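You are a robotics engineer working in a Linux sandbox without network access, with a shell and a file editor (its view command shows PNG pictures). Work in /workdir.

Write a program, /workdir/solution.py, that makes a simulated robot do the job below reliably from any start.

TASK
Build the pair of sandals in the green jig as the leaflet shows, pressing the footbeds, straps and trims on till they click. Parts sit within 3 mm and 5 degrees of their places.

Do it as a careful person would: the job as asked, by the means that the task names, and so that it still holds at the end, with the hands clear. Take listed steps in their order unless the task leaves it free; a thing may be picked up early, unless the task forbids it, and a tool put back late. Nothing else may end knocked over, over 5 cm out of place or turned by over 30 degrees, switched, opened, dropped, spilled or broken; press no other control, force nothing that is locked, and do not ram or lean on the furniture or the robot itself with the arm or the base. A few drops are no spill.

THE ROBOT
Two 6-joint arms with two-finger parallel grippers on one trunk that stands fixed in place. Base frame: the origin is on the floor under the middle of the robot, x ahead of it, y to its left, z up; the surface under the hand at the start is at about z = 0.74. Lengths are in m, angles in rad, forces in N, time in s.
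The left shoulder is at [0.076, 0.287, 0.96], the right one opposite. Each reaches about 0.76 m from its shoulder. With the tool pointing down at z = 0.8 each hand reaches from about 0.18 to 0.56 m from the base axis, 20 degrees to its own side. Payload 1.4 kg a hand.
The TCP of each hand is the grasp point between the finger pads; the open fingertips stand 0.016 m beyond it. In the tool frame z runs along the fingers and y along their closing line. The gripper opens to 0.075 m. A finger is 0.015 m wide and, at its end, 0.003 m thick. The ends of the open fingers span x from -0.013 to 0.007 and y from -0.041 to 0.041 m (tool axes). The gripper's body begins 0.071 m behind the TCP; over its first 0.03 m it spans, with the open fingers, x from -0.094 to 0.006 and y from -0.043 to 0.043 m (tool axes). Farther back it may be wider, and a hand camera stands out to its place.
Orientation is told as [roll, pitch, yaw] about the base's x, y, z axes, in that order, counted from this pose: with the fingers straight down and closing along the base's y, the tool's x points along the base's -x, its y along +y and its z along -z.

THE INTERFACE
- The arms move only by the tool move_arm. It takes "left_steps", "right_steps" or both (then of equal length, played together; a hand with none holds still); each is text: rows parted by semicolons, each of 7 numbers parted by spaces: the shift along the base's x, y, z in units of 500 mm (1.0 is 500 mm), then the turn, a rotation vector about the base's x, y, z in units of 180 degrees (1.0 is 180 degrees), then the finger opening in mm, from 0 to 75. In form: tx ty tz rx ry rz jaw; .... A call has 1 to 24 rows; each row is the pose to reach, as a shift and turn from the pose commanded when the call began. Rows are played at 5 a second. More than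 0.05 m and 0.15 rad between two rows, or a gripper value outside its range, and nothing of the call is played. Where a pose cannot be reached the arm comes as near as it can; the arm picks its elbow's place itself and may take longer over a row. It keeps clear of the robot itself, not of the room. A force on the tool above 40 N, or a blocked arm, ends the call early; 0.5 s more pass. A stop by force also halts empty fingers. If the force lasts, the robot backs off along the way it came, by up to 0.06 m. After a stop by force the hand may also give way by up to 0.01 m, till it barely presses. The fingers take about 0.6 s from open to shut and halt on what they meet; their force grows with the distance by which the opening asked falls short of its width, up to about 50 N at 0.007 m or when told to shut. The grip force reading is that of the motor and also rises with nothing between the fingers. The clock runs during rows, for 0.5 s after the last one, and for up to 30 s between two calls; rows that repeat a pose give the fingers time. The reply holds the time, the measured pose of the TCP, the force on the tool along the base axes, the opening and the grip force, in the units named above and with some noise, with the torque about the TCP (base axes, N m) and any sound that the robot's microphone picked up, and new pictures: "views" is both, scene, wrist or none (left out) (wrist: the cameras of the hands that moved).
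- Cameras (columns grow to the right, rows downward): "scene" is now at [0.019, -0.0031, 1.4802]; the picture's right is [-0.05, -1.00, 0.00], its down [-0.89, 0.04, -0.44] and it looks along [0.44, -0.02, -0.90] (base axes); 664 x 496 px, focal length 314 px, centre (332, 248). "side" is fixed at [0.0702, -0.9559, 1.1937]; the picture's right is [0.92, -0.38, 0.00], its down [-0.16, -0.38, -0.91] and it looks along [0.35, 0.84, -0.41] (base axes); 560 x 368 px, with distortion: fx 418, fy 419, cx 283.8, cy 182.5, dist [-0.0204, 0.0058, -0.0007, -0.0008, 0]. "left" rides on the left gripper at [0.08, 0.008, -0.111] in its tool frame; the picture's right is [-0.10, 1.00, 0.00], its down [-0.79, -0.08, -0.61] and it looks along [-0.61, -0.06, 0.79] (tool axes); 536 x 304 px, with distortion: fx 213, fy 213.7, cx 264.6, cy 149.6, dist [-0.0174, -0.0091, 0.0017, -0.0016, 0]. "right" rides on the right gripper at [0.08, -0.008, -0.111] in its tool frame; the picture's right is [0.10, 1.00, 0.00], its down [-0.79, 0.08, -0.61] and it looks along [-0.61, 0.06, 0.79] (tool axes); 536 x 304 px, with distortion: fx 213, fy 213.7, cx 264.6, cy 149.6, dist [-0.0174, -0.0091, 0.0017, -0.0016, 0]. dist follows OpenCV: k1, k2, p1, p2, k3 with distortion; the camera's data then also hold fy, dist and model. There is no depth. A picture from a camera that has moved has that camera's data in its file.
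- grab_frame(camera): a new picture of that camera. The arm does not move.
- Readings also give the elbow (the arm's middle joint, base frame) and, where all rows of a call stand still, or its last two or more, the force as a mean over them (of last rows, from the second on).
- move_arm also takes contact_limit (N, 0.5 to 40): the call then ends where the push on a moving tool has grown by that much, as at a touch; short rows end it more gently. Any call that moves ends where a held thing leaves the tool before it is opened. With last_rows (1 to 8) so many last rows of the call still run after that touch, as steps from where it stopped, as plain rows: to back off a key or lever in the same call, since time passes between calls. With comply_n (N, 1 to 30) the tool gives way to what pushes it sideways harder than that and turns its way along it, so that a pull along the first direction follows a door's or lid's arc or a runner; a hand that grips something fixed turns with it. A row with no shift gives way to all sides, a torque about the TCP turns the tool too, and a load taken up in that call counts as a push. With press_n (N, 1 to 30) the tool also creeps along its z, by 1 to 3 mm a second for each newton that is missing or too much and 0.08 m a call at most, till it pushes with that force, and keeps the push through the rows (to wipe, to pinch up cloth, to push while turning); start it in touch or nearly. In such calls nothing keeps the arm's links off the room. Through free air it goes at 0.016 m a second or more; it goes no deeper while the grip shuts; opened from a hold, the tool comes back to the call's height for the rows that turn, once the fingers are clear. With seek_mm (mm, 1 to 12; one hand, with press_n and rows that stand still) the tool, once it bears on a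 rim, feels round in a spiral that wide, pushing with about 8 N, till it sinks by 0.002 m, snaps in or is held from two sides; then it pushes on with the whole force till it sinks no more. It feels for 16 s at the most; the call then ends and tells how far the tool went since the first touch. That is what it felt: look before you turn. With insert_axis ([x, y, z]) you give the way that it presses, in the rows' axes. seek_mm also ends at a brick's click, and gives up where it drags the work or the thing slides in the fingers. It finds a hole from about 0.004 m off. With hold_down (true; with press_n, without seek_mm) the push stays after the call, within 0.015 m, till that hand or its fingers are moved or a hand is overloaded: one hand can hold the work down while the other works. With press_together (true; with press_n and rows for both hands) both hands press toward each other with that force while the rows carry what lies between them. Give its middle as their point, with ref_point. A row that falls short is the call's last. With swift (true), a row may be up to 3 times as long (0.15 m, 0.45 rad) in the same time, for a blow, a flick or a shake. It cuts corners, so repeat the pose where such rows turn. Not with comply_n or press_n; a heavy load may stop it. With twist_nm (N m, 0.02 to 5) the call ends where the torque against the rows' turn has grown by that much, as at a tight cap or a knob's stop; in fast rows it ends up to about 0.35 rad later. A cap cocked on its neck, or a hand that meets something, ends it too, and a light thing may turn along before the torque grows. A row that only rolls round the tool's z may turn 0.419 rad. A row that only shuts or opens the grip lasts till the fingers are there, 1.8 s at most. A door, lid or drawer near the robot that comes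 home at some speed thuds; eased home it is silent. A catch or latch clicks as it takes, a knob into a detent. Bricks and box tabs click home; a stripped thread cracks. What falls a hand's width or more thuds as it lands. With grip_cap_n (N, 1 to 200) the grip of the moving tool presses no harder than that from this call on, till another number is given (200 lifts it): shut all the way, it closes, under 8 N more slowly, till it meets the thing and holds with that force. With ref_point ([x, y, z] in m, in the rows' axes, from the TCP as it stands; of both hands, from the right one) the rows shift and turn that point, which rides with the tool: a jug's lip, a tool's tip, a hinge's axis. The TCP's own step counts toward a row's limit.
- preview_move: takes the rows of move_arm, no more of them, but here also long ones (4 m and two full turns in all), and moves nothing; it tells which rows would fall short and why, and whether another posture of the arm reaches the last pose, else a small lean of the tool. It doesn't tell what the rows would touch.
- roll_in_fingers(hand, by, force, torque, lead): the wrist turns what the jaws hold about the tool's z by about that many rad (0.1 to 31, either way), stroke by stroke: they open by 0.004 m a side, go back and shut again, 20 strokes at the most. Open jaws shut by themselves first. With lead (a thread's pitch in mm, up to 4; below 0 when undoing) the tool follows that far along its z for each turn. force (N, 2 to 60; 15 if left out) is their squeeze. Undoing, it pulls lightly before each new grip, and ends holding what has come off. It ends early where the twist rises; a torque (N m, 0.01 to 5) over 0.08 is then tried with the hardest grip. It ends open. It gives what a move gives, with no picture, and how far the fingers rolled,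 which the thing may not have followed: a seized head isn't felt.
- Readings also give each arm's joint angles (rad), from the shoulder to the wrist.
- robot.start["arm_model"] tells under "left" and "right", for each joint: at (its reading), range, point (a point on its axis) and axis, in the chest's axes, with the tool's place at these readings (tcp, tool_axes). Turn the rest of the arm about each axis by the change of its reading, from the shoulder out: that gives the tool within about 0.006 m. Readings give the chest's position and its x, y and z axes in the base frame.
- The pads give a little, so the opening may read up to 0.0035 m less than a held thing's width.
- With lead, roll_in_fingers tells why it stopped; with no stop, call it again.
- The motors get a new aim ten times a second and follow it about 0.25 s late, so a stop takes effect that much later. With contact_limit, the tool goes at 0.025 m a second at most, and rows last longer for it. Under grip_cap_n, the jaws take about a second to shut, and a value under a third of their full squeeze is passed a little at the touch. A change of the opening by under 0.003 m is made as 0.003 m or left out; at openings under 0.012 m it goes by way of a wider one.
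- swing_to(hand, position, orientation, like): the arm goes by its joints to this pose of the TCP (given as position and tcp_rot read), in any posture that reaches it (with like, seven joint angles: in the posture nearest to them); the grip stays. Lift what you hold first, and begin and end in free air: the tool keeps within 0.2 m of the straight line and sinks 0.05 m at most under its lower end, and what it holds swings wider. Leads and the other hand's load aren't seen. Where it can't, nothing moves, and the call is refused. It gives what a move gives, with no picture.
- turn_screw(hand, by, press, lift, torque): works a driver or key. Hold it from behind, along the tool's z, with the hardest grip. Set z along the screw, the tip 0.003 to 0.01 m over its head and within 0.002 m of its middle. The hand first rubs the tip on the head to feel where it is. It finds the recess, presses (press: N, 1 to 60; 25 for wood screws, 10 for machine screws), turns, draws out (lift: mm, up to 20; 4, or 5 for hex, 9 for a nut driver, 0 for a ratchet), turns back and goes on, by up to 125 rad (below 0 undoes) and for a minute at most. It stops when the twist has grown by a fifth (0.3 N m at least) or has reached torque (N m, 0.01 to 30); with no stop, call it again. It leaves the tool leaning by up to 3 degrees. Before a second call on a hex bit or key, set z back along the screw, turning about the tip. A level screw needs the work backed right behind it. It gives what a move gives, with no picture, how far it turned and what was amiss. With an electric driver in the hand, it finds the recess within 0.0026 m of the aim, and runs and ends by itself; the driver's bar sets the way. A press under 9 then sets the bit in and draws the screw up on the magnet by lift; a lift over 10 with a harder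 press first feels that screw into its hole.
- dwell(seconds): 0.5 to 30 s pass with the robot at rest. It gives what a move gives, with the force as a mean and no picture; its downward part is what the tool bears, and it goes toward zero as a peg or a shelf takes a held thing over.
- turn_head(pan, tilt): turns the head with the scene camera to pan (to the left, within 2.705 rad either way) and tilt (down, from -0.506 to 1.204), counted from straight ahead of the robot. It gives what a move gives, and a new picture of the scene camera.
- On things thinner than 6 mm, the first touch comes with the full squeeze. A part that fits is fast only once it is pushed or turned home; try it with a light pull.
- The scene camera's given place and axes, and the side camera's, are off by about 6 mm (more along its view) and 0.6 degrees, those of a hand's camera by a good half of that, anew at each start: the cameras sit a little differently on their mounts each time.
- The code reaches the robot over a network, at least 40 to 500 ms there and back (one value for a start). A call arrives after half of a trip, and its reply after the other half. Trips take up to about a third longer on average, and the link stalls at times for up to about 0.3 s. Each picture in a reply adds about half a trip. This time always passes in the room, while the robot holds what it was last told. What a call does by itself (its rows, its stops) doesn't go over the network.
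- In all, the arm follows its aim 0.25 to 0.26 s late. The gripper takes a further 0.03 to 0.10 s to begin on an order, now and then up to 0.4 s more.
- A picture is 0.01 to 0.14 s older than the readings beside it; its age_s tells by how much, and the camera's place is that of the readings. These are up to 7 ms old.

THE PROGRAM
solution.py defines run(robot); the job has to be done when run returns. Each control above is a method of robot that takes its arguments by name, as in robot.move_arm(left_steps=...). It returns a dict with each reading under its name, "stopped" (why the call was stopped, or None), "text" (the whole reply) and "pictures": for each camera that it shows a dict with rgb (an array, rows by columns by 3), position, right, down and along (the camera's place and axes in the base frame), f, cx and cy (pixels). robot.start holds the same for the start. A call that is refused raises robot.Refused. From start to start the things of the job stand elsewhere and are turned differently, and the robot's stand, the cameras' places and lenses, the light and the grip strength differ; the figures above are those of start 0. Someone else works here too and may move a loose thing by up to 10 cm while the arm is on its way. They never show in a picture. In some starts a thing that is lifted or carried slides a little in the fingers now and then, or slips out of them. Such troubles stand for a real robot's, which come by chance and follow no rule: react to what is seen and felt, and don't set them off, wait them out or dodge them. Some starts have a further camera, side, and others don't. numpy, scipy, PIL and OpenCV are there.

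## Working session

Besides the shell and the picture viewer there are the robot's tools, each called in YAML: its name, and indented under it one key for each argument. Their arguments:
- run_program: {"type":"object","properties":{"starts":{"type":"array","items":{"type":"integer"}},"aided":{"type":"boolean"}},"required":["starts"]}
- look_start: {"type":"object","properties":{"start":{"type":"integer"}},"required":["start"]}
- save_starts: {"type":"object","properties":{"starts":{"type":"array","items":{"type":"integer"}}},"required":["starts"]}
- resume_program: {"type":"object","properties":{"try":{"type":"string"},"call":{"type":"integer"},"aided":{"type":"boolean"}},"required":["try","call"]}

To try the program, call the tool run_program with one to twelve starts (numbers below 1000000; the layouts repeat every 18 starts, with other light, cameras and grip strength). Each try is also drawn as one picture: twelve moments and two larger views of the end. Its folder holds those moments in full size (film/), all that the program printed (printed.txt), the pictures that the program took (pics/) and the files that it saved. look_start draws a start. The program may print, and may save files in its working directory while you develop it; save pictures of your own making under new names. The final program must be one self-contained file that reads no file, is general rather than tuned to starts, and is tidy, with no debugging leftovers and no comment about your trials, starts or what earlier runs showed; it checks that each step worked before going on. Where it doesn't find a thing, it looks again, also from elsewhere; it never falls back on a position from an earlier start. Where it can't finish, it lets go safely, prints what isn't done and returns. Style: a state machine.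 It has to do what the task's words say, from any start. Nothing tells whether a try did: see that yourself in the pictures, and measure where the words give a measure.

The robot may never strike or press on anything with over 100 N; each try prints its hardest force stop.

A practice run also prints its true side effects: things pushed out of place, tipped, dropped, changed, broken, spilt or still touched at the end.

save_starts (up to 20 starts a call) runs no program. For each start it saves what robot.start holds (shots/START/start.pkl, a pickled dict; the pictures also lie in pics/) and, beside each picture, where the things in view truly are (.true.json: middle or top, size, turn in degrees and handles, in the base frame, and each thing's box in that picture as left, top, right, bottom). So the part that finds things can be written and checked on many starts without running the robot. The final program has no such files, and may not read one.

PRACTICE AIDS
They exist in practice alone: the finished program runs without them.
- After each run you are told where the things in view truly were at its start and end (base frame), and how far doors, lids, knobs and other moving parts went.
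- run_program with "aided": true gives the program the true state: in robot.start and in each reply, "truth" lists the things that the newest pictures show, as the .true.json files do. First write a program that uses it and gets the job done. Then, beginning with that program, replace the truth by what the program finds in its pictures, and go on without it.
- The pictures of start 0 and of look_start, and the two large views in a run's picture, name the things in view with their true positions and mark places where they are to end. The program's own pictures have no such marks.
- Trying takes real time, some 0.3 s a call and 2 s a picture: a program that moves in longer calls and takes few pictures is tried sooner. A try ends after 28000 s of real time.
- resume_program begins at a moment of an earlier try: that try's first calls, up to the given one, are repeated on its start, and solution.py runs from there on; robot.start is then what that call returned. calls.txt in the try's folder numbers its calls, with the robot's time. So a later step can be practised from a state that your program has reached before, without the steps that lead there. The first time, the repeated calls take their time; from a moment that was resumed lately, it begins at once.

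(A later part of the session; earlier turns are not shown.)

```bash
cd /workdir && cat src/h_space.py src/i_plan.py
```

```text
# ---------------------------------------------------------------- free space

# The robot keeps these balls of its fingers and hands (x, y, z, radius) out of the box around its stand.
FINGER_GUARDS = np.array([(1.5, 10, 0, 5), (1, 11, -28, 8), (-84, 24, -70, 7)])
HAND_GUARDS = np.array([(72, 0, -133, 16), (-16, 31, -61, 25), (-16, -31, -61, 25), (-68, 40, -72, 17),
                        (-68, -40, -72, 17), (-29, 0, -145, 30)])
STAND = np.array([(-0.3, -0.43, 0.807), (0.172, 0.43, 0.872)])
PARKED = {side: shift(0.12, 0.6 * side, 1.0) @ turn(z=1.3 * side) @ DOWNWARD for side in SIDES}


def row_of(start, end, radius, count):
    return np.c_[np.linspace(start, end, count), np.full(count, radius)]


def hand_balls(opening):
    """The hand as balls (x, y, z, radius) in the tool's frame, for one or many openings."""
    finger = np.vstack([row_of((-3.4, 1.5, 14.3), (4.2, 1.5, 14.3), 1.5, 3), row_of((-8, 2, 8), (3.7, 2, 8), 2, 3),
                        row_of((-13, 2.6, 2), (3, 2.6, 2), 2.6, 3), row_of((-19, 3.2, -6), (3, 3.2, -6), 3, 3),
                        row_of((-27, 5, -15), (2, 5, -15), 4, 4), row_of((-34, 7.5, -26), (0, 7.5, -26), 6, 4),
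                        row_of((-44, 10, -40), (-2, 10, -40), 8, 4), row_of((-83, 12, -60), (-4, 12, -58), 10, 6)])
    rest = np.vstack([*(row_of((-76, y, -86), (-12, y, -86), 22, 3) for y in (-26, 0, 26)),
                      row_of((-44, 0, -120), (-44, 0, -210), 38, 3), row_of((5, 0, -123), (55, 0, -123), 14, 3),
                      (87, 0, -121, 25)])
    return opened(finger, rest, opening)


def opened(finger, rest, opening):
    balls = np.vstack([finger, finger * (1, -1, 1, 1), rest]) * MM
    travel = np.outer(np.repeat((0.5, -0.5, 0), (len(finger), len(finger), len(rest))), (0, 1, 0, 0))
    return balls + np.multiply.outer(opening, travel)


def carry(poses, balls):
    """Balls moved by each of many poses."""
    centres = balls[..., :3] @ np.swapaxes(poses[..., :3, :3], -1, -2) + poses[..., None, :3, 3]
    return np.concatenate([centres, np.broadcast_to(balls[..., 3:], (*centres.shape[:-1], 1))], -1)


def link_balls(side, joints):
    """The upper arm, the forearm and the wrist's motors as balls."""
    _, places, axes = chain(side, joints)
    centres = np.concatenate([np.linspace(places[..., 0, :], places[..., 2, :], 5, axis=-2),
                              np.linspace(places[..., 2, :], places[..., 3, :], 5, axis=-2)[..., 1:, :],
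                              places[..., 4:5, :] + 0.045 * axes[..., 4:5, :]], -2)
    return np.concatenate([centres, np.full((*centres.shape[:-1], 1), 0.045)], -1)


def gaps(first, second):
    """The least gap between two sets of balls; either may hold many sets."""
    a, b = first[..., :3], second[..., :3]
    squares = (a * a).sum(-1)[..., None] + (b * b).sum(-1)[..., None, :] - 2 * a @ np.swapaxes(b, -1, -2)
    return (np.sqrt(np.maximum(squares, 0)) - first[..., 3:] - second[..., None, :, 3]).min((-1, -2))


def stand_gap(balls, rim=0.0):
    beyond = np.maximum(STAND[0] - balls[..., :3], balls[..., :3] - STAND[1] - (0, 0, rim))
    return (norm(np.maximum(beyond, 0)) - balls[..., 3]).min(-1)


def berth(side, joints, opening):
    """How clear the hand is of the robot's stand, and its camera of the shoulder."""
    tools, places, _ = chain(side, joints)
    balls = carry(tools, opened(FINGER_GUARDS, HAND_GUARDS, opening))
    shoulder = 0.8 * places[..., 0, :] + 0.2 * places[..., 2, :]
    return np.minimum(stand_gap(balls), norm(balls[..., 2 * len(FINGER_GUARDS), :3] - shoulder) - 0.088)


@functools.cache
def skin(shape, pitch):
    """Points all over a shape, about `pitch` apart, as balls of no size."""
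    random, corners = np.random.default_rng(0), shape.points[shape.faces]
    areas = norm(np.cross(corners[:, 1] - corners[:, 0], corners[:, 2] - corners[:, 0]))
    faces = random.choice(len(areas), int(4 * areas.sum() / pitch ** 2) + 100, p=areas / areas.sum())
    points = np.vstack([shape.points, np.einsum("nk,nkc->nc", random.dirichlet((1, 1, 1), len(faces)), corners[faces])])
    return np.pad(points[np.unique(np.floor(points / pitch), axis=0, return_index=True)[1]], ((0, 0), (0, 1)))


class Terrain:
    """The height of all that stands on the bench, widened by several margins."""

    PITCH, CORNER, SIZE = 2.5 * MM, np.array([0.0, -0.9]), (360, 720)
    MARGINS = np.array([1, 2, 3, 4, 6, 8, 11, 15, 20, 26, 33])

    def __init__(self, ground, bodies):
        heights = ground.copy()
        for shape, placement in bodies:
            corners = apply(placement, shape.points)[shape.faces]
            cells = np.rint((corners[..., :2] - self.CORNER) / self.PITCH * 16).astype(np.int32)[..., ::-1].copy()
            tops = corners[..., 2].max(1)
            layer = np.zeros_like(heights)
            for face in np.argsort(tops):
                cv2.fillConvexPoly(layer, cells[face], tops[face], cv2.LINE_8, 4)
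            heights = np.maximum(heights, layer)
        levels = []
        for step in range(1, self.MARGINS[-1] + 1):
            heights = cv2.dilate(heights, cv2.getStructuringElement(cv2.MORPH_CROSS if step % 2 else 0, (3, 3)))
            if step in self.MARGINS:
                levels.append(heights)
        self.levels = np.array(levels)

    @classmethod
    def cells(cls, points):
        index = np.rint((points[..., :2] - cls.CORNER) / cls.PITCH).astype(int)
        return tuple(np.moveaxis(np.clip(index, 0, np.subtract(cls.SIZE, 1)), -1, 0))

    @classmethod
    def grid(cls):
        cells = np.stack(np.indices(cls.SIZE), -1) * cls.PITCH + cls.CORNER
        return np.dstack([cells, np.full(cls.SIZE, TABLE)])

    def clearance(self, balls, beside, below):
        """How far each set of balls may sink before one comes within these margins of something."""
        wanted = (balls[..., 3] + beside) / self.PITCH - 0.5
        level = np.minimum(np.searchsorted(self.MARGINS, wanted), len(self.MARGINS) - 1)
        return (balls[..., 2] - balls[..., 3] - below - self.levels[(level, *self.cells(balls))]).min(-1)


class Bench:
    """Where the bench is bare, and how tall the strange things on it may be, from the head's picture."""

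    LEAN = 15 * DEG

    def __init__(self, picture):
        self.picture = picture
        colours = logarithm(blur(picture.rgb, 1.5) + 8)
        grid = Terrain.grid()
        pixels = np.clip(np.rint(picture.project(grid)), 0, picture.size - 1).astype(int)
        middle = colours[pixels[120:280, 160:560, 1], pixels[120:280, 160:560, 0]].reshape(-1, 3)
        self.colour = np.median(middle, 0)
        change = colours - self.colour
        bare = (norm(change[..., 1:]) < 0.25) & (abs(change[..., 0] + 0.1) < 0.4)
        bare = ndimage.binary_opening(bare, iterations=3)
        labels = ndimage.label(bare)[0]
        self.strange = (labels != np.bincount(labels[bare]).argmax()).astype(np.uint8)
        outline = cv2.convexHull(np.argwhere(self.strange[pixels[..., 1], pixels[..., 0]] == 0)[:, ::-1].astype(np.int32))
        self.area = cv2.fillConvexPoly(np.zeros(Terrain.SIZE, np.uint8), outline, 1)
        self.inner = cv2.erode(self.area, np.ones((13, 13), np.uint8))
        self.heights = None

    def explain(self, shape, placement):
        """Takes a known thing out of the strange ones."""
        hull = cv2.convexHull(np.rint(self.picture.project(apply(placement, shape.points))).astype(np.int32))
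        cv2.fillConvexPoly(self.strange, hull, 0)
        cv2.polylines(self.strange, [hull], True, 0, 15)
        self.heights = None

    @property
    def ground(self):
        """A strange thing is taken to be as tall as its outline allows, and to lean back like a leaflet."""
        if self.heights is None:
            strange = ndimage.binary_opening(self.strange, iterations=3)
            self.heights = np.full(Terrain.SIZE, TABLE, np.float32)
            cells = np.nonzero(self.inner)
            points = Terrain.grid()[cells]
            for height in TABLE + np.arange(1, 27) * 0.01:
                u, v = np.clip(np.rint(self.picture.project(points)), 0, self.picture.size - 1).astype(int).T
                cells, points = tuple(index[strange[v, u]] for index in cells), points[strange[v, u]]
                self.heights[cells] = points[:, 2] = height
            slope = (Terrain.grid()[..., 0] / np.tan(self.LEAN)).astype(np.float32)
            self.heights = np.minimum.accumulate(self.heights - slope) + slope
        return self.heights


def find_jig(picture):
    """The jig's pose from the green in the head's picture, or None."""
    grid = Terrain.grid()[80:300:2, 240:480:2] + (0, 0, PLATE * MM)
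    red, green, blue = np.moveaxis(picture.sample(picture.project(grid)), -1, 0)
    greenish = ((green > 1.02 * red) & (green > 0.95 * blue) & (green > 50)).astype(np.float32)
    column, row = cv2.minMaxLoc(cv2.blur(greenish, (54, 50), borderType=cv2.BORDER_CONSTANT))[3]
    found = hunt(picture, [(JIG, np.eye(4))], shift(*grid[row, column]), spread((10, 10, 0.01), (0.01, 0.01, 3)), 0.7)
    return shift(*found.pose[:2, 3], TABLE + PLATE * MM) @ turn(z=heading(found.pose)) if found.support > 0.5 else None


# ---------------------------------------------------------------- grasps and routes

class Grasp(NamedTuple):
    """A tool pose in a part's frame, and what speaks against it in general and for fitting the part."""
    tool: np.ndarray
    width: float
    opening: float
    cost: float = 0.0
    fitting_cost: float = 0.0

    @property
    def loosened(self):
        return min(self.opening, self.width + 0.014)


def from_above(x, y, tip_height, yaw, tilt):
    """A tool pose with the pads over a point (mm) and the fingertips' lowest edge at a height."""
    tool = turn(z=yaw) @ turn(y=-tilt) @ DOWNWARD @ shift(z=-12.5 * MM)
    lowest = apply(tool, [(x * MM, 0, FINGER[0, 0] * MM) for x in FINGER[0, 3:]])[:, 2].min()
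    return shift(x * MM, y * MM, tip_height * MM - lowest) @ tool


TILTS = np.radians([-22, -10, 0, 10, 20, 29, 37, 44])


def peg_grasps():
    """The rubber outsole is taken by its front peg, so that it keeps its shape."""
    for yaw, tilt in itertools.product(np.radians(range(0, 360, 20)), TILTS):
        yield Grasp(from_above(*PEGS[0], 14, yaw, tilt), 7.6 * MM, 28 * MM)


def sole_grasps(kind, side):
    for (x, y, yaw, cost), end, tilt, opening in itertools.product(
            ((-24, 4, 3, 0), (-63, 1.8, 4, 1.5)), (0, 180), TILTS, (75, 66)):
        tool = from_above(x, side * y, 6 if kind == "cork" else 1, (side * yaw + end) * DEG, tilt)
        yield Grasp(tool, 56 * MM, opening * MM, cost + (75 - opening) / 9)


def strap_grasps(kind):
    """Across both legs, of which only those from above can fit the strap, and pinches on the arch's wall."""
    _, band, _, wide, shoulder, crown = STRAPS[kind]
    width = (2 * wide + WALL) * MM
    for tilt in range(-135, 136, 9):
        if -30 < tilt < 50:
            yield Grasp(from_above(0, 0, max(shoulder - 7, 12.5), 0, tilt * DEG), width, WIDEST)
        else:
            tool = shift(z=max(shoulder, 19) * MM) @ turn(y=-tilt * DEG) @ DOWNWARD @ shift(2 * MM, 0, -9 * MM)
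            yield Grasp(tool, width, WIDEST, 0, np.inf)
    for angle, end, tilt in itertools.product(np.radians([45, 90, 135]), (0, np.pi), (-15, 0, 15, 30, 42)):
        y = np.cos(angle) * (wide - 7.6) + np.sign(np.round(np.cos(angle), 3)) * 7.6
        z = shoulder + np.sin(angle) * (crown - shoulder)
        normal = np.arctan2(np.sin(angle) * (wide - 7.6), np.cos(angle) * (crown - shoulder))
        tool = turn(y=-np.pi / 2) @ from_above(z, y, band / 2 - 8, normal + end, tilt * DEG)
        yield Grasp(tool, WALL * MM, 17 * MM, 0.6 * abs(np.cos(angle)), np.inf)


def trim_grasps(kind):
    """Only the buckle's flat sides tell how it is turned, so it is not fitted in a grasp across its corners."""
    sides = {"flower": [(30, 26.5, 0)], "dome": [(0, 15.6, 0)],
             "buckle": [(0, 33, 0), (90, 29, 0), (40, 38, np.inf), (-40, 38, np.inf)]}[kind]
    for (yaw, width, cost), tilt in itertools.product(sides, (-45 * DEG, -38 * DEG, -30 * DEG, *TILTS)):
        yield Grasp(from_above(0, 0, 1.5, yaw * DEG, tilt), width * MM, (width + 16) * MM, min(cost, 2), cost)


@functools.cache
def grasps_of(kind, side):
    grasps = (peg_grasps() if kind == "outsole" else sole_grasps(kind, side) if kind in SOLE_HEIGHTS
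              else strap_grasps(kind) if kind in STRAPS else trim_grasps(kind))
    body = skin(shape_of(kind, side), 2.5 * MM)
    return [grasp._replace(tool=symmetry @ grasp.tool) for grasp in grasps
            if gaps(carry(grasp.tool, hand_balls(grasp.opening)), body) > 1.5 * MM for symmetry in symmetries(kind)]


def touches_of(kind, side):
    """The nearly shut fingertips on the middle of a part's top; on a strap they straddle its post."""
    top = shape_of(kind, side).points[:, 2].max() / MM - (POST if kind in STRAPS else 0)
    return [Grasp(from_above(0, 0, top, yaw, tilt), 0, (9 if kind in STRAPS else 5) * MM)
            for yaw, tilt in itertools.product(np.radians(range(0, 360, 20)), (*TILTS, 50 * DEG))]


def ramp(value, good, bad):
    """0 up to a good value, 1 at a bad one, and without bound beyond it."""
    share = np.maximum((value - good) / (bad - good), 0)
    return np.where(share > 1, np.inf, share ** 2)


class Space:
    """Rates hand poses by how well an arm reaches them and how freely the hand stands there."""

    HOVER = 0.05
    DEPTHS = FINGER[0, 0] * MM - hand_balls(0)[:, 2]

    def __init__(self, arms, terrain, taboos=()):
        self.arms, self.terrain, self.taboos = arms, terrain, taboos

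    def takings(self, placements, grasps):
        """The cost of each hand's each grasp, for one or many poses of a part."""
        tools, _, openings, costs, _ = map(np.array, zip(*grasps))
        return costs + [self.cost(self.arms[side], placements[..., None, :, :] @ tools, openings) for side in SIDES]

    def cost(self, arm, tools, openings, steepest=52 * DEG, airborne=False, spare=0.0):
        """A hand comes to a pose from above, or along its fingers if the pose is airborne."""
        shape = tools.shape[:-2]
        tools, openings = tools.reshape(-1, 4, 4), np.broadcast_to(openings, shape).ravel()
        costs = 1.5 * ramp(np.arccos(np.clip(-tools[:, 2, 2], -1, 1)), 0, steepest)
        for back, weight in ((0, 2), (self.HOVER, 1)):
            left = np.isfinite(costs)
            poses = tools[left] @ shift(z=-back) if airborne else shift(z=back) @ tools[left]
            joints = arm.rough_joints(poses)
            extra = weight * ramp(leeway(joints), 0.15, 0.02)
            extra += ramp(-arm.side * joints[:, 0], *(0.7, 0.95) if airborne else (1.1, 1.45))
            within = np.isfinite(extra)
            extra[within] += 2 * ramp(berth(arm.side, joints[within], openings[left][within]) - spare, 0.022, 0.003)
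            costs[left] += extra
        left = np.flatnonzero(np.isfinite(costs))
        for chosen in np.array_split(left, len(left) // 5000 + 1):
            balls, margin = carry(tools[chosen], hand_balls(openings[chosen])), 0.05 * self.DEPTHS + spare
            tight = self.terrain.clearance(balls, margin + 2 * MM, margin - 1 * MM)
            margin = margin + 0.07 * self.DEPTHS
            loose = self.terrain.clearance(balls, margin + 6 * MM, margin - 2 * MM)
            costs[chosen] += np.where(tight < 0, np.inf, np.clip(-loose / (6 * MM), 0, 1.5))
        for side, tool in self.taboos:
            if side == arm.side:
                costs += 3 * np.exp(-(((tools - tool) / (0.3, 0.3, 0.3, 0.025)) ** 2).sum((1, 2)))
        return costs.reshape(shape)


class Pick(NamedTuple):
    """How to get at a part; with a slide, it is only dragged that far along x and y."""
    arm: Arm
    grasp: Grasp
    slide: complex = 0


class Step(NamedTuple):
    """What to do next with a held part: fit it, rest it on the bench, or pass it to the other hand's grasp."""
    action: str
    pose: np.ndarray
    grasp: Grasp = None


class Planner:
    """The cheapest way of a part to its place, by value iteration over holds, rests and handovers."""

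    REST, PASS = 6.0, 7.0

    def __init__(self, space, bench, part, goal, grasps):
        self.arms, self.space, self.bench, self.part, self.grasps = space.arms, space, bench, part, grasps
        self.tools, _, self.openings, self.costs, fitting_costs = map(np.array, zip(*grasps))
        self.goals = goal @ symmetries(part.kind)
        self.fits = {side: self.fitting(arm) + fitting_costs for side, arm in self.arms.items()}
        self.values = {side: fits.min(0) for side, fits in self.fits.items()}
        self.choices = {side: [self.fits[side]] for side in SIDES}

    def fitting(self, arm):
        """Also counts how far the soft wrist would give under the push."""
        tools = self.goals[:, None] @ self.tools
        costs = self.space.cost(arm, tools, [grasp.loosened for grasp in self.grasps], 55 * DEG)
        _, places, axes = chain(arm.side, arm.rough_joints(tools))
        levers = norm(np.cross(axes[..., 3:, :], tools[..., None, :3, 3] - places[..., 3:, :])[..., 2])
        return costs + (levers / (0.2 if self.part.kind in ("outsole", "cork") else 0.09)) ** 2

    def cheapest(self, totals, grasps):
        hand, grasp = np.unravel_index(totals.argmin(), totals.shape)
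        return Pick(self.arms[SIDES[hand]], grasps[grasp]) if np.isfinite(totals.min()) else None

    def best_pick(self):
        """The first hand and grasp of the best way from where the part lies; None where there is no way."""
        takings = self.space.takings(self.part.pose, self.grasps)
        if (takings + [self.values[side] for side in SIDES]).min() > self.REST:
            self.add_detours()
        return self.cheapest(takings + [self.values[side] for side in SIDES], self.grasps)

    def early_pick(self, present):
        """The same for a part that is taken in the present space, and only moved to a better spot."""
        takings = present.takings(self.part.pose, self.grasps)
        if np.isfinite(takings).any():
            self.add_detours()
            takings += [self.choices[side][1].min(0, initial=np.inf) for side in SIDES]
        return self.cheapest(takings, self.grasps)

    def best_push(self):
        return self.cheapest(np.array([self.fits[side][0] for side in SIDES]), self.grasps)

    def best_drag(self):
        """A hand, its touch and a slide along the bench after which the part can be taken."""
        self.add_detours()
        start, touches = self.part.pose, touches_of(self.part.kind, self.part.side)
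        slides = np.array([shift(*end) for length in (0.06, 0.1) for end in circle(length, corners=16)])
        ends = slides @ start
        onward = (self.space.takings(ends, self.grasps) + [self.values[side][None] for side in SIDES]).min((0, 2))
        for share in (0.3, 0.6, 1):
            onward[~self.bare(start + share * (ends - start), 4 * MM)] = np.inf
        totals = self.space.takings(start, touches)[:, None] + self.space.takings(ends, touches) + 2 * onward[:, None]
        best = totals.min((0, 2)).argmin()
        pick = self.cheapest(totals[:, best], touches)
        return pick and pick._replace(slide=complex(*slides[best, :2, 3]))

    def next_step(self, side, only_rest=False):
        """What to do with the part that this hand holds in the last of the grasps; None where there is no way."""
        if only_rest or self.values[side][-1] > self.REST:
            self.add_detours()
        options = [choice[:, -1] for choice in self.choices[side]]
        action = 1 if only_rest else np.argmin([option.min(initial=np.inf) for option in options])
        if not np.isfinite(options[action]).any():
            return None
        place = options[action].argmin()
        if action < 2:
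            return Step("rest", self.spots[place]) if action else Step("fit", self.goals[place])
        taker = (self.in_air[-side][place] + self.costs + self.values[-side] + self.pairs[-1]).argmin()
        return Step("pass", self.air[place], self.grasps[taker])

    def last_resort(self, arm, placement):
        """A tool pose that has the held part, tilted as it is, just over a bare spot."""
        hand = carry(placement @ self.tools[-1], hand_balls(self.openings[-1]))
        lowest = min(self.footprints(placement)[:, 2].min(), (hand[:, 2] - hand[:, 3] - 0.05 * Space.DEPTHS).min())
        way = shift(*-placement[:2, 3], 1 * MM - lowest) @ placement
        tools = self.free_spots([way], 0.025) @ self.tools[-1]
        costs = self.space.cost(arm, tools, self.openings[-1], 120 * DEG) + 3 * norm(tools[:, :3, 3] - arm.tool[:3, 3])
        return tools[costs.argmin()] if np.isfinite(costs).any() else None

    def add_detours(self):
        if len(self.choices[1]) > 1:
            return
        self.spots, self.air = self.free_spots([stance for stance, _ in stances(self.part.kind)]), self.meeting_poses()
        resting = {side: self.space.cost(arm, self.spots[:, None] @ self.tools, self.openings)
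                   for side, arm in self.arms.items()}
        self.in_air = {side: self.space.cost(arm, self.air[:, None] @ self.tools, self.openings, 95 * DEG, True, 0.02)
                       for side, arm in self.arms.items()}
        self.pairs = self.pair_costs()
        crowding = 1.5 * (self.space.terrain.clearance(self.footprints(self.spots), 0.02, -3 * MM) < 0)
        for _ in range(3):
            onward = np.min([(resting[side] + self.costs + self.values[side]).min(1) for side in SIDES], 0) + crowding
            for side in SIDES:
                taking = self.in_air[-side] + self.costs + self.values[-side]
                passed = np.full(taking.shape, np.inf)
                for taker in np.flatnonzero(np.isfinite(taking).any(0)):
                    rows = np.isfinite(taking[:, taker])
                    passed[rows] = np.minimum(passed[rows], taking[rows, taker, None] + self.pairs[:, taker])
                self.choices[side] = [self.fits[side], self.REST + resting[side] + onward[:, None],
                                      self.PASS + self.in_air[side] + passed]
            self.values = {side: np.vstack(self.choices[side]).min(0) for side in SIDES}

    def footprints(self, placements):
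        return carry(placements, skin(self.part.shape, 14 * MM))

    def bare(self, placements, margin):
        """Whether the part would lie on the bench there, clear of all else."""
        balls = self.footprints(placements)
        return (self.space.terrain.clearance(balls, margin, -3 * MM) > 0) & self.bench.inner[Terrain.cells(balls)].all(1)

    def free_spots(self, ways, margin=9 * MM, count=700):
        """Poses in which the part may be set down in one of these ways."""
        random = np.random.default_rng(0)
        spots = np.tile(np.eye(4), (12000, 1, 1))
        spots[:, :3, :3] = Rotation.from_euler("z", random.uniform(0, 2 * np.pi, len(spots))).as_matrix()
        spots[:, :3, 3] = random.uniform((0.2, -0.55, TABLE), (0.62, 0.55, TABLE), (len(spots), 3))
        spots = spots @ np.array(ways)[random.integers(len(ways), size=len(spots))]
        return spots[self.bare(spots, margin)][:count]

    def meeting_poses(self, count=2500):
        """Poses in the air at which the part may change hands."""
        if self.part.kind not in (*STRAPS, "cork", "footbed"):
            return np.zeros((0, 4, 4))
        random = np.random.default_rng(0)
        poses = np.tile(np.eye(4), (count, 1, 1))
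        poses[:, :3, :3] = Rotation.random(count, rng=random).as_matrix()
        poses[:, :3, 3] = random.uniform((0.28, -0.15, 0.84), (0.48, 0.15, 0.96), (count, 3))
        return poses[self.space.terrain.clearance(self.footprints(poses), 0.02, 0.03) > 0]

    def pair_costs(self):
        """For each giving grasp (rows) and taking grasp, by the gap between the two hands."""
        costs = np.full((len(self.tools),) * 2, np.inf)
        if len(self.air):
            takers = carry(self.tools, hand_balls(self.openings))
            for row, giver in enumerate(carry(self.tools, hand_balls(self.openings))):
                costs[row] = 3 * ramp(gaps(giver, takers), 0.014, 0.005)
        return costs
```

```bash
cd /workdir; cat src/f_finder.py
```

```text
# ---------------------------------------------------------------- finding parts on the bench

WHITENING = np.array([[0.3, 0.4, 0.3], [2.5, -2.5, 0], [0, 1.8, -1.8]], np.float32)
SHADOW = (-0.45, -0.48, -0.5, 0)
PASS_MARKS = dict(zip(KINDS, (0.62, 0.6, 0.62, 0.62, 0.58, 0.62, 0.6, 0.5, 0.68)))


def logarithm(colours):
    return np.log(colours).astype(np.float32) @ WHITENING.T


def blur(image, width):
    return cv2.GaussianBlur(image, (0, 0), max(width, 0.1), borderType=cv2.BORDER_REPLICATE)


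def flatten(eye, points):
    """The spots of the bench that these points hide from an eye."""
    return eye[:2] + (points - eye)[..., :2] * (eye[2] - TABLE) / np.maximum(eye[2] - points[..., 2:], 0.02)


class Overhead:
    """A square patch of a picture laid flat on the bench, with slow changes of light taken out."""

    HALO = 8 * MM

    def __init__(self, picture, centre, size, pitch):
        self.eye, self.pitch, self.size = picture.pose[:3, 3], pitch, size
        steps = (np.arange(size) - size // 2) * pitch
        self.corner = np.asarray(centre) + steps[0]
        x, y = np.meshgrid(steps + centre[0], steps + centre[1])
        local = apply(invert(picture.pose), np.stack([x, y, np.full_like(x, TABLE)], -1))
        pixels = picture.pixels(local)
        valid = (picture.sees(pixels) & (local[..., 2] > 0.03)).astype(np.float32)
        middle = size // 2
        grain = pitch / np.sqrt(abs(np.linalg.det([pixels[middle + 1, middle] - pixels[middle, middle],
                                                   pixels[middle, middle + 1] - pixels[middle, middle]])) + 1e-6)
        self.softness = np.hypot(min(0.7 * grain / pitch, 3), 0.7)
        self.seen = valid.mean()
        colours = blur(logarithm(picture.sample(pixels) + 8), 0.7) * valid[..., None]
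        slow = blur(colours, self.HALO / pitch) / (blur(valid, self.HALO / pitch)[..., None] + 1e-6)
        detail = (colours - slow) * valid[..., None]
        self.spectra = self.transform(detail, (detail ** 2).sum(-1), valid)

    def transform(self, *layers):
        return fft.rfft2(np.moveaxis(np.dstack(layers), -1, 0), (self.size, self.size))

    def template(self, shape, placement):
        """How the part would look here, the zone that tells of it, and the corner of both."""
        points = apply(placement, shape.points)
        flat = flatten(self.eye, points)
        margin = 0.5 * self.HALO + 2 * self.pitch
        both = np.vstack([flat, points[:, :2]])
        corner = both.min(0) - margin
        size = np.clip((both.max(0) + margin - corner) / self.pitch + 1, 1, self.size).astype(int)
        canvas = np.zeros((2 * size[1], 2 * size[0], 4), np.float32)
        flat, below = np.split(np.rint((((both - corner) / self.pitch) * 2 + 0.5) * 16).astype(np.int32), 2)
        for triangle in below[shape.faces[shape.normals @ placement[2, :3] > 0.1]]:
            cv2.fillConvexPoly(canvas, triangle, SHADOW, cv2.LINE_8, 4)
        canvas = blur(canvas, 3 * MM / self.pitch)
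        facing = ((shape.normals @ placement[:3, :3].T) * (self.eye - points[shape.faces[:, 0]])).sum(1) > 0
        order = np.flatnonzero(facing)[np.argsort(points[shape.faces[facing], 2].mean(1))]
        shades = np.c_[shape.shades(placement, self.eye)[order] - 1, np.ones(len(order))]
        for triangle, shade in zip(flat[shape.faces[order]], shades.tolist()):
            cv2.fillConvexPoly(canvas, triangle, shade, cv2.LINE_8, 4)
        canvas = cv2.resize(canvas, tuple(size.tolist()), interpolation=cv2.INTER_AREA)
        colours = logarithm(1 + 0.92 * blur(canvas[..., :3], self.softness))
        detail = colours - cv2.GaussianBlur(colours, (0, 0), self.HALO / self.pitch, borderType=cv2.BORDER_CONSTANT)
        zone = np.minimum(blur(canvas[..., 3], 0.25 * margin / self.pitch + 0.5) * 5, 1)
        return detail, zone, corner

    def match(self, shape, placement):
        """Slides the part over the patch: the likeness (1 at best) at each place, and the first place's shift."""
        detail, zone, corner = self.template(shape, placement)
        own = (detail ** 2).sum(-1) * zone
        products = self.spectra * self.transform(detail * zone[..., None], zone, 0.6 * own).conj()
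        shared, total = fft.irfft2([products[:3].sum(0), products[3:].sum(0)], (self.size, self.size))
        rows, columns = self.size + 1 - np.array(zone.shape)
        return (2 * shared / (total + 0.4 * own.sum()))[:rows, :columns], self.corner - corner


def stances(kind):
    """The ways in which a part rests on the bench, each with the turn after which it looks the same."""
    if kind in STRAPS:
        lying = shift(z=STRAPS[kind].band / 2 * MM) @ turn(y=np.pi / 2) @ shift(z=-STRAPS[kind].crown / 2 * MM)
        return [(lying, 2 * np.pi), (np.eye(4), np.pi)]
    return [(np.eye(4), 2 * np.pi / SYMMETRY[kind])]


@dataclass(eq=False)
class Part:
    kind: str
    side: int
    pose: np.ndarray
    score: float = 0.0
    grain: float = 0.0
    support: float = 0.0

    @property
    def identity(self):
        return self.kind, self.side

    @property
    def shape(self):
        return shape_of(self.kind, self.side)

    @property
    def body(self):
        return self.shape, self.pose

    @property
    def points(self):
        return apply(self.pose, self.shape.points)

    @property
    def centre(self):
        return (self.points.min(0) + self.points.max(0)) / 2

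    def overlaps(self, other):
        hulls = [cv2.convexHull(part.points[:, :2].astype(np.float32) / MM) for part in (self, other)]
        return cv2.intersectConvexConvex(*hulls)[0] > 0.25 * min(map(cv2.contourArea, hulls))


def candidates(picture, wanted, centre):
    """The likeliest places of each wanted (kind, side) within about 0.1 m of a point on the bench."""
    found, views = [], {}
    for kind, side in wanted:
        shape = shape_of(kind, side)
        radius = norm(shape.points - shape.points.mean(0)).max()
        size, pitch = (120, 4 * MM) if kind in SOLE_HEIGHTS else (144, 2 * MM)
        view = views[pitch] = views.get(pitch) or Overhead(picture, centre, size, pitch)
        for stance, period in stances(kind) if view.seen > 0.02 else ():
            options = []
            count = int(np.ceil(period * radius / (3.6 * pitch)))
            for yaw in np.arange(count) * period / count:
                placement = shift(*centre, TABLE) @ turn(z=yaw) @ stance
                likeness, first = view.match(shape, placement)
                parallax = 1 - 0.65 * (apply(placement, shape.points)[:, 2].max() - TABLE) / (view.eye[2] - TABLE)
                for _ in range(2):
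                    best, place = cv2.minMaxLoc(likeness)[1::2]
                    if best > 0.3:
                        moved = shift(*(first + np.array(place) * pitch) * parallax) @ placement
                        options.append(Part(kind, side, moved, best))
                    cv2.circle(likeness, place, int(min(radius, 0.04) / pitch), 0, -1)
            found += distinct(options)[:3]
    return found


def tiles(picture):
    """Points that divide what a picture shows of the bench into patches, each seen from about one direction."""
    height = picture.pose[2, 3] - TABLE
    spacing = np.clip(0.3 * height, 0.08, 0.16)
    centres = np.mgrid[0.15:0.63:spacing, -0.72:0.65:spacing].reshape(2, -1).T + spacing / 2
    nearby = level(centres, TABLE)[:, None] + level(circle(0.45 * spacing, corners=6), 0)
    return centres[picture.shows(nearby).any(1) & (norm(centres - picture.pose[:2, 3]) < max(1.35 * height, 0.3))]


def distinct(parts):
    kept = []
    for part in sorted(parts, key=lambda part: -part.score + 40 * part.grain):
        if not any(part.overlaps(other) for other in kept):
            kept.append(part)
    return kept


def examine(picture, part, leeway=1.6):
    """Fits a part's edges, and rates it by these and by its likeness; above 0 is a pass."""
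    leeway += 40 * (part.centre[2] - TABLE)
    doubt = upright_spread(part.pose, (leeway, leeway, 0.1), (0.1, 0.1, 4))
    found = fit([picture], [(part.shape, SAME)], part.pose, doubt, count=150)
    better = Part(part.kind, part.side, found.pose, grain=picture.grain(part.centre), support=found.support)
    flat = np.vstack([flatten(picture.pose[:3, 3], better.points), better.points[:, :2]])
    pitch = (2 if part.kind in SOLE_HEIGHTS else 1.25) * MM
    size = fft.next_fast_len(min(int((np.ptp(flat, axis=0).max() + 0.04) / pitch), 250), True)
    likeness, first = Overhead(picture, (flat.min(0) + flat.max(0)) / 2, size, pitch).match(part.shape, found.pose)
    column, row = np.maximum(np.rint(-first / pitch).astype(int) - 1, 0)
    better.score = (likeness[row:row + 3, column:column + 3].max(initial=0) + found.support) / 2 - PASS_MARKS[part.kind]
    return better


def find_parts(picture, wanted, centres):
    """The parts that a picture shows near these points on the bench."""
    found = [part for centre in centres for part in candidates(picture, wanted, centre)]
    found = [examine(picture, part) for identity in wanted
             for part in distinct([part for part in found if part.identity == identity])[:7]]
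    return distinct([part for part in found if picture.shows(part.points).mean() > 0.4
                     and part.score > (0.1 if part.kind in TRIMS and part.grain > 1.8 * MM else 0)])
```

```bash
cd /workdir && ls runs | tail -30; ls runs/027_start11; grep -v "    fit" runs/027_start11/trace.txt | cut -c1-150 | head -150
```

```text
006_start1
006_start10
006_start13
007_start13
008_start1
009_start3
010_start3
011_start3
012_start3
013_start3
014_start3
015_start3
016_start3
017_start3
018_start3
019_start3
020_start3
021_start3
022_start3
023_start3
023_start7
024_start3
025_start3
026_start3
027_start11
027_start12
027_start3
027_start7
028_start12
029_start11
calls.txt
film
film.png
fits.pkl
log.pkl
pics
printed.txt
solution.py
trace.txt
   5   11s survey missing flower dome cpu 25
  35  112s calibrate missing flower buckle dome cpu 27
  37  141s search missing buckle cpu 2
  40  152s search missing  cpu 1
  40  152s search missing  cpu 0
  40  152s choose outsole side 1 arm 1 at [570.1 162.4 757.5] tilt 37 cpu 0
  42  157s approach  cpu 1
  46  164s     lower [ 0.2 -0.2 -0.1 -1.8 -0.4  0.4]
  49  170s take  cpu 0
  50  170s inspect fit w=7.2 cpu 0
  53  174s     measure [-2.2 -0.9 16.3  4.   5.9 -3.8]
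  56  177s     measure [-1.7  0.6  8.6  5.1 10.8  0.5]
  58  179s align  cpu 0
  60  185s     measure [-4.3  2.7  3.4  7.7 16.3  3.7]
  61  188s insert snaps 0 cpu 0
  63  189s     measure [-0.4  1.9 16.9  5.5 -0.5  4.8]
  65  191s     measure [-0.6 -0.2 12.8 -6.4 -7.9  1.1]
  67  193s align  cpu 0
  69  199s     measure [-4.5  2.7  3.   9.4 22.3  8.1]
  70  202s insert snaps 0 cpu 0
  72  203s     measure [ 0.1  0.5 17.3 -0.6 -6.7  0.1]
  76  207s     measure [-0.6  0.2  9.4 -0.1 -4.3  4.4]
  78  210s align  cpu 0
  80  216s     measure [-4.1  0.5  2.9 11.  24.1 12.7]
  81  218s insert snaps 0 cpu 0
  83  220s     measure [-1.7  0.1 15.7  2.7  3.2 -0.3]
  85  221s     measure [ 0.2 -1.  12.1 -2.1 -8.6  0. ]
  86  223s align  cpu 0
  88  229s     measure [-3.1  1.7  3.   0.  22.3 11.6]
  88  229s !! insert the outsole does not go into its place
  88  229s insert snaps 0 cpu 0
  88  229s recover  cpu 0
  89  229s inspect fit w=7.3 cpu 0
  92  233s     measure [-1.5  1.6 17.2 -2.   2.2  5.2]
  95  236s     measure [ 0.2  1.4 10.3  1.8 -1.2  0.3]
  96  238s align  cpu 0
  98  244s     measure [-2.7  1.5  3.   4.  18.6  7.9]
  99  247s insert snaps 0 cpu 0
 101  248s     measure [ 0.7 -0.3 17.9 -4.4 -6.5  2.8]
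 104  251s     measure [ 0.7 -0.1 12.2  1.  -2.7 -0.9]
 105  252s align  cpu 0
 107  258s     measure [-2.6  1.8  2.9  7.8 19.9  8.8]
 108  261s insert snaps 0 cpu 0
 110  262s     measure [-1.1 -0.3 14.6  1.1  3.1 -0.5]
 114  266s     measure [-1.2 -0.8  9.  -0.5 -3.9  3.5]
 115  268s align  cpu 0
 117  273s     measure [-4.1  2.3  3.1  9.  24.5  8.6]
 118  276s insert snaps 0 cpu 0
 120  277s     measure [-1.7  0.1 16.3  0.3  4.6 -3.3]
 123  280s     measure [-1.4  0.3 11.5  1.  -2.3 -0.3]
 126  284s align  cpu 0
 128  289s     measure [-0.3  1.2  0.7  6.   7.9 -8. ]
 129  292s insert snaps 0 cpu 0
 131  295s release  cpu 0
 132  295s verify [ 0.  -0.   0.3 -2.3  0.7  0. ] cpu 0
 132  295s search missing  cpu 0
 132  295s choose outsole side -1 arm -1 at [ 543.3 -227.9  757.5] tilt 29 cpu 1
 136  310s approach  cpu 1
 139  315s     lower [ 1.   0.8  0.   2.3 -2.5  1.4]
 142  322s take  cpu 0
 143  322s inspect fit w=7.2 cpu 0
 146  326s     measure [-1.5 -0.7 14.9 -0.2 10.6 -4.9]
 148  328s     measure [-1.2 -1.4  8.8 -4.3  9.7 -0.3]
 151  331s align  cpu 0
 153  337s     measure [-6.8 -1.6  2.2 -2.  32.4 -7.4]
 154  339s insert snaps 0 cpu 0
 156  343s release  cpu 0
 157  343s !! verify the outsole does not sit in its place
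 157  343s verify [ -5.   -0.9   0.7   9.2  17.2 -14.4] cpu 0
 157  343s recover  cpu 0
 157  343s search missing  cpu 0
 157  343s choose outsole side -1 arm -1 at [ 539.6 -103.7  766. ] tilt 28 cpu 0
 159  347s approach  cpu 1
 164  354s     lower [-0.8 -0.7 -2.5 -1.2 -0.2 -1. ]
 167  360s take  cpu 0
 168  360s inspect fit w=7.2 cpu 0
 171  364s     measure [-2.2 -1.7 18.8 -3.3 -0.8  1.4]
 174  367s     measure [-1.5 -0.4  8.5 -2.6  4.   0.1]
 175  368s align  cpu 0
 177  374s     measure [-2.7 -1.   1.1  1.9  7.8 -2.3]
 178  376s insert snaps 0 cpu 0
 180  380s release  cpu 0
 181  380s verify [ 0.   0.   0.5  9.5 -0.6 -0. ] cpu 0
 181  380s search missing  cpu 0
 181  380s choose cork side -1 arm 1 at [610.8 271.8 750. ] tilt 29 cpu 2
 186  397s approach  cpu 1
 190  403s     lower [-0.1 -0.4 -1.   1.9 -2.6  0.7]
 193  409s take  cpu 0
 194  409s inspect rest w=56.3 cpu 1
 200  423s rest  cpu 0
 200  423s choose cork side -1 arm 1 at [540.2 243.9 750. ] tilt 37 cpu 0
 203  431s approach  cpu 1
 207  437s     lower [ 0.4 -0.1  0.   1.5  1.5 -3.7]
 210  443s take  cpu 0
 211  443s inspect fit w=56.3 cpu 1
 214  451s     measure [-4.8 -3.  37.5  0.6 11.1 -5.2]
 218  455s     measure [-1.1 -0.9 31.2  1.4 -4.1 -1.5]
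 220  458s align  cpu 1
 222  464s     measure [-1.9  0.3 14.   4.5 21.2 -5.7]
 223  467s insert snaps 0 cpu 0
 225  471s release  cpu 0
 226  471s verify [-0.5 -1.   0.9 -0.  -1.3 -7.8] cpu 0
 226  471s search missing  cpu 0
 226  471s choose cork side 1 arm -1 at [ 538.5 -353.7  750. ] tilt 29 cpu 0
 230  485s approach  cpu 1
 236  493s     lower [-1.   1.5 -1.5 -1.6  2.8  1.2]
 239  500s take  cpu 0
 240  500s inspect fit w=55.6 cpu 0
 243  505s     measure [-5.5  1.1 36.5  0.7 15.7  4.3]
 247  509s     measure [-0.7 -1.3 30.7 -0.5 -1.  -2.3]
 248  511s align  cpu 0
 250  516s     measure [ -4.   -3.1  16.6 -15.5  16.8   0.2]
 251  519s insert snaps 0 cpu 0
 253  523s release  cpu 0
 254  523s !! verify the cork does not sit in its place
 254  523s verify [-2.4 -1.5  0.6  7.5  4.3 -0.4] cpu 0
 254  523s recover  cpu 0
 254  523s search missing  cpu 0
 254  523s choose cork side 1 arm 1 at [545.2  15.8 767.5] tilt 29 cpu 0
 259  539s approach  cpu 1
 263  545s     lower [-1.2  0.4 -1.7  1.2  6.9 -1.3]
 266  551s take  cpu 0
 267  551s inspect fit w=55.6 cpu 0
 270  555s     measure [-3.1 -1.3 36.6 -0.4 12.4  6.2]
 273  558s     measure [-1.8  0.2 31.1  7.8  6.4 -1.7]
 276  562s align  cpu 1
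 278  567s     measure [-3.3  0.8 16.7  1.3 15.  -1.8]
 279  571s insert snaps 0 cpu 0
 281  575s release  cpu 0
 282  575s !! verify the cork does not sit in its place
 282  575s verify [-2.7  0.2  0.7 -2.9  6.   3.4] cpu 0
 282  575s recover  cpu 0
 282  575s search missing  cpu 0
 282  575s choose cork side 1 arm -1 at [544.5  17.9 767.7] tilt 29 cpu 0
 287  590s approach  cpu 1
 291  596s     lower [-0.1 -0.8 -2.  -3.7 -1.  -2.5]
 294  602s take  cpu 0
 295  602s inspect fit w=55.6 cpu 0
 298  606s     measure [-2.9 -1.3 37.2 -4.8 12.4 -0.5]
 300  608s     measure [-1.3 -0.6 29.3 -7.6  8.3  0.1]
 302  611s align  cpu 0
 304  616s     measure [ -4.3  -2.8  17.2 -13.1  15.8  -2.8]
 305  619s insert snaps 0 cpu 0
 307  623s release  cpu 0
 308  623s !! verify the cork does not sit in its place
 308  623s verify [-2.3 -1.5  0.6  8.   5.  -6. ] cpu 0
 308  623s recover  cpu 0
 308  623s search missing  cpu 0
 308  623s choose cork side 1 arm 1 at [544.9  15.6 767.6] tilt 20 cpu 0
 313  639s approach  cpu 1
```

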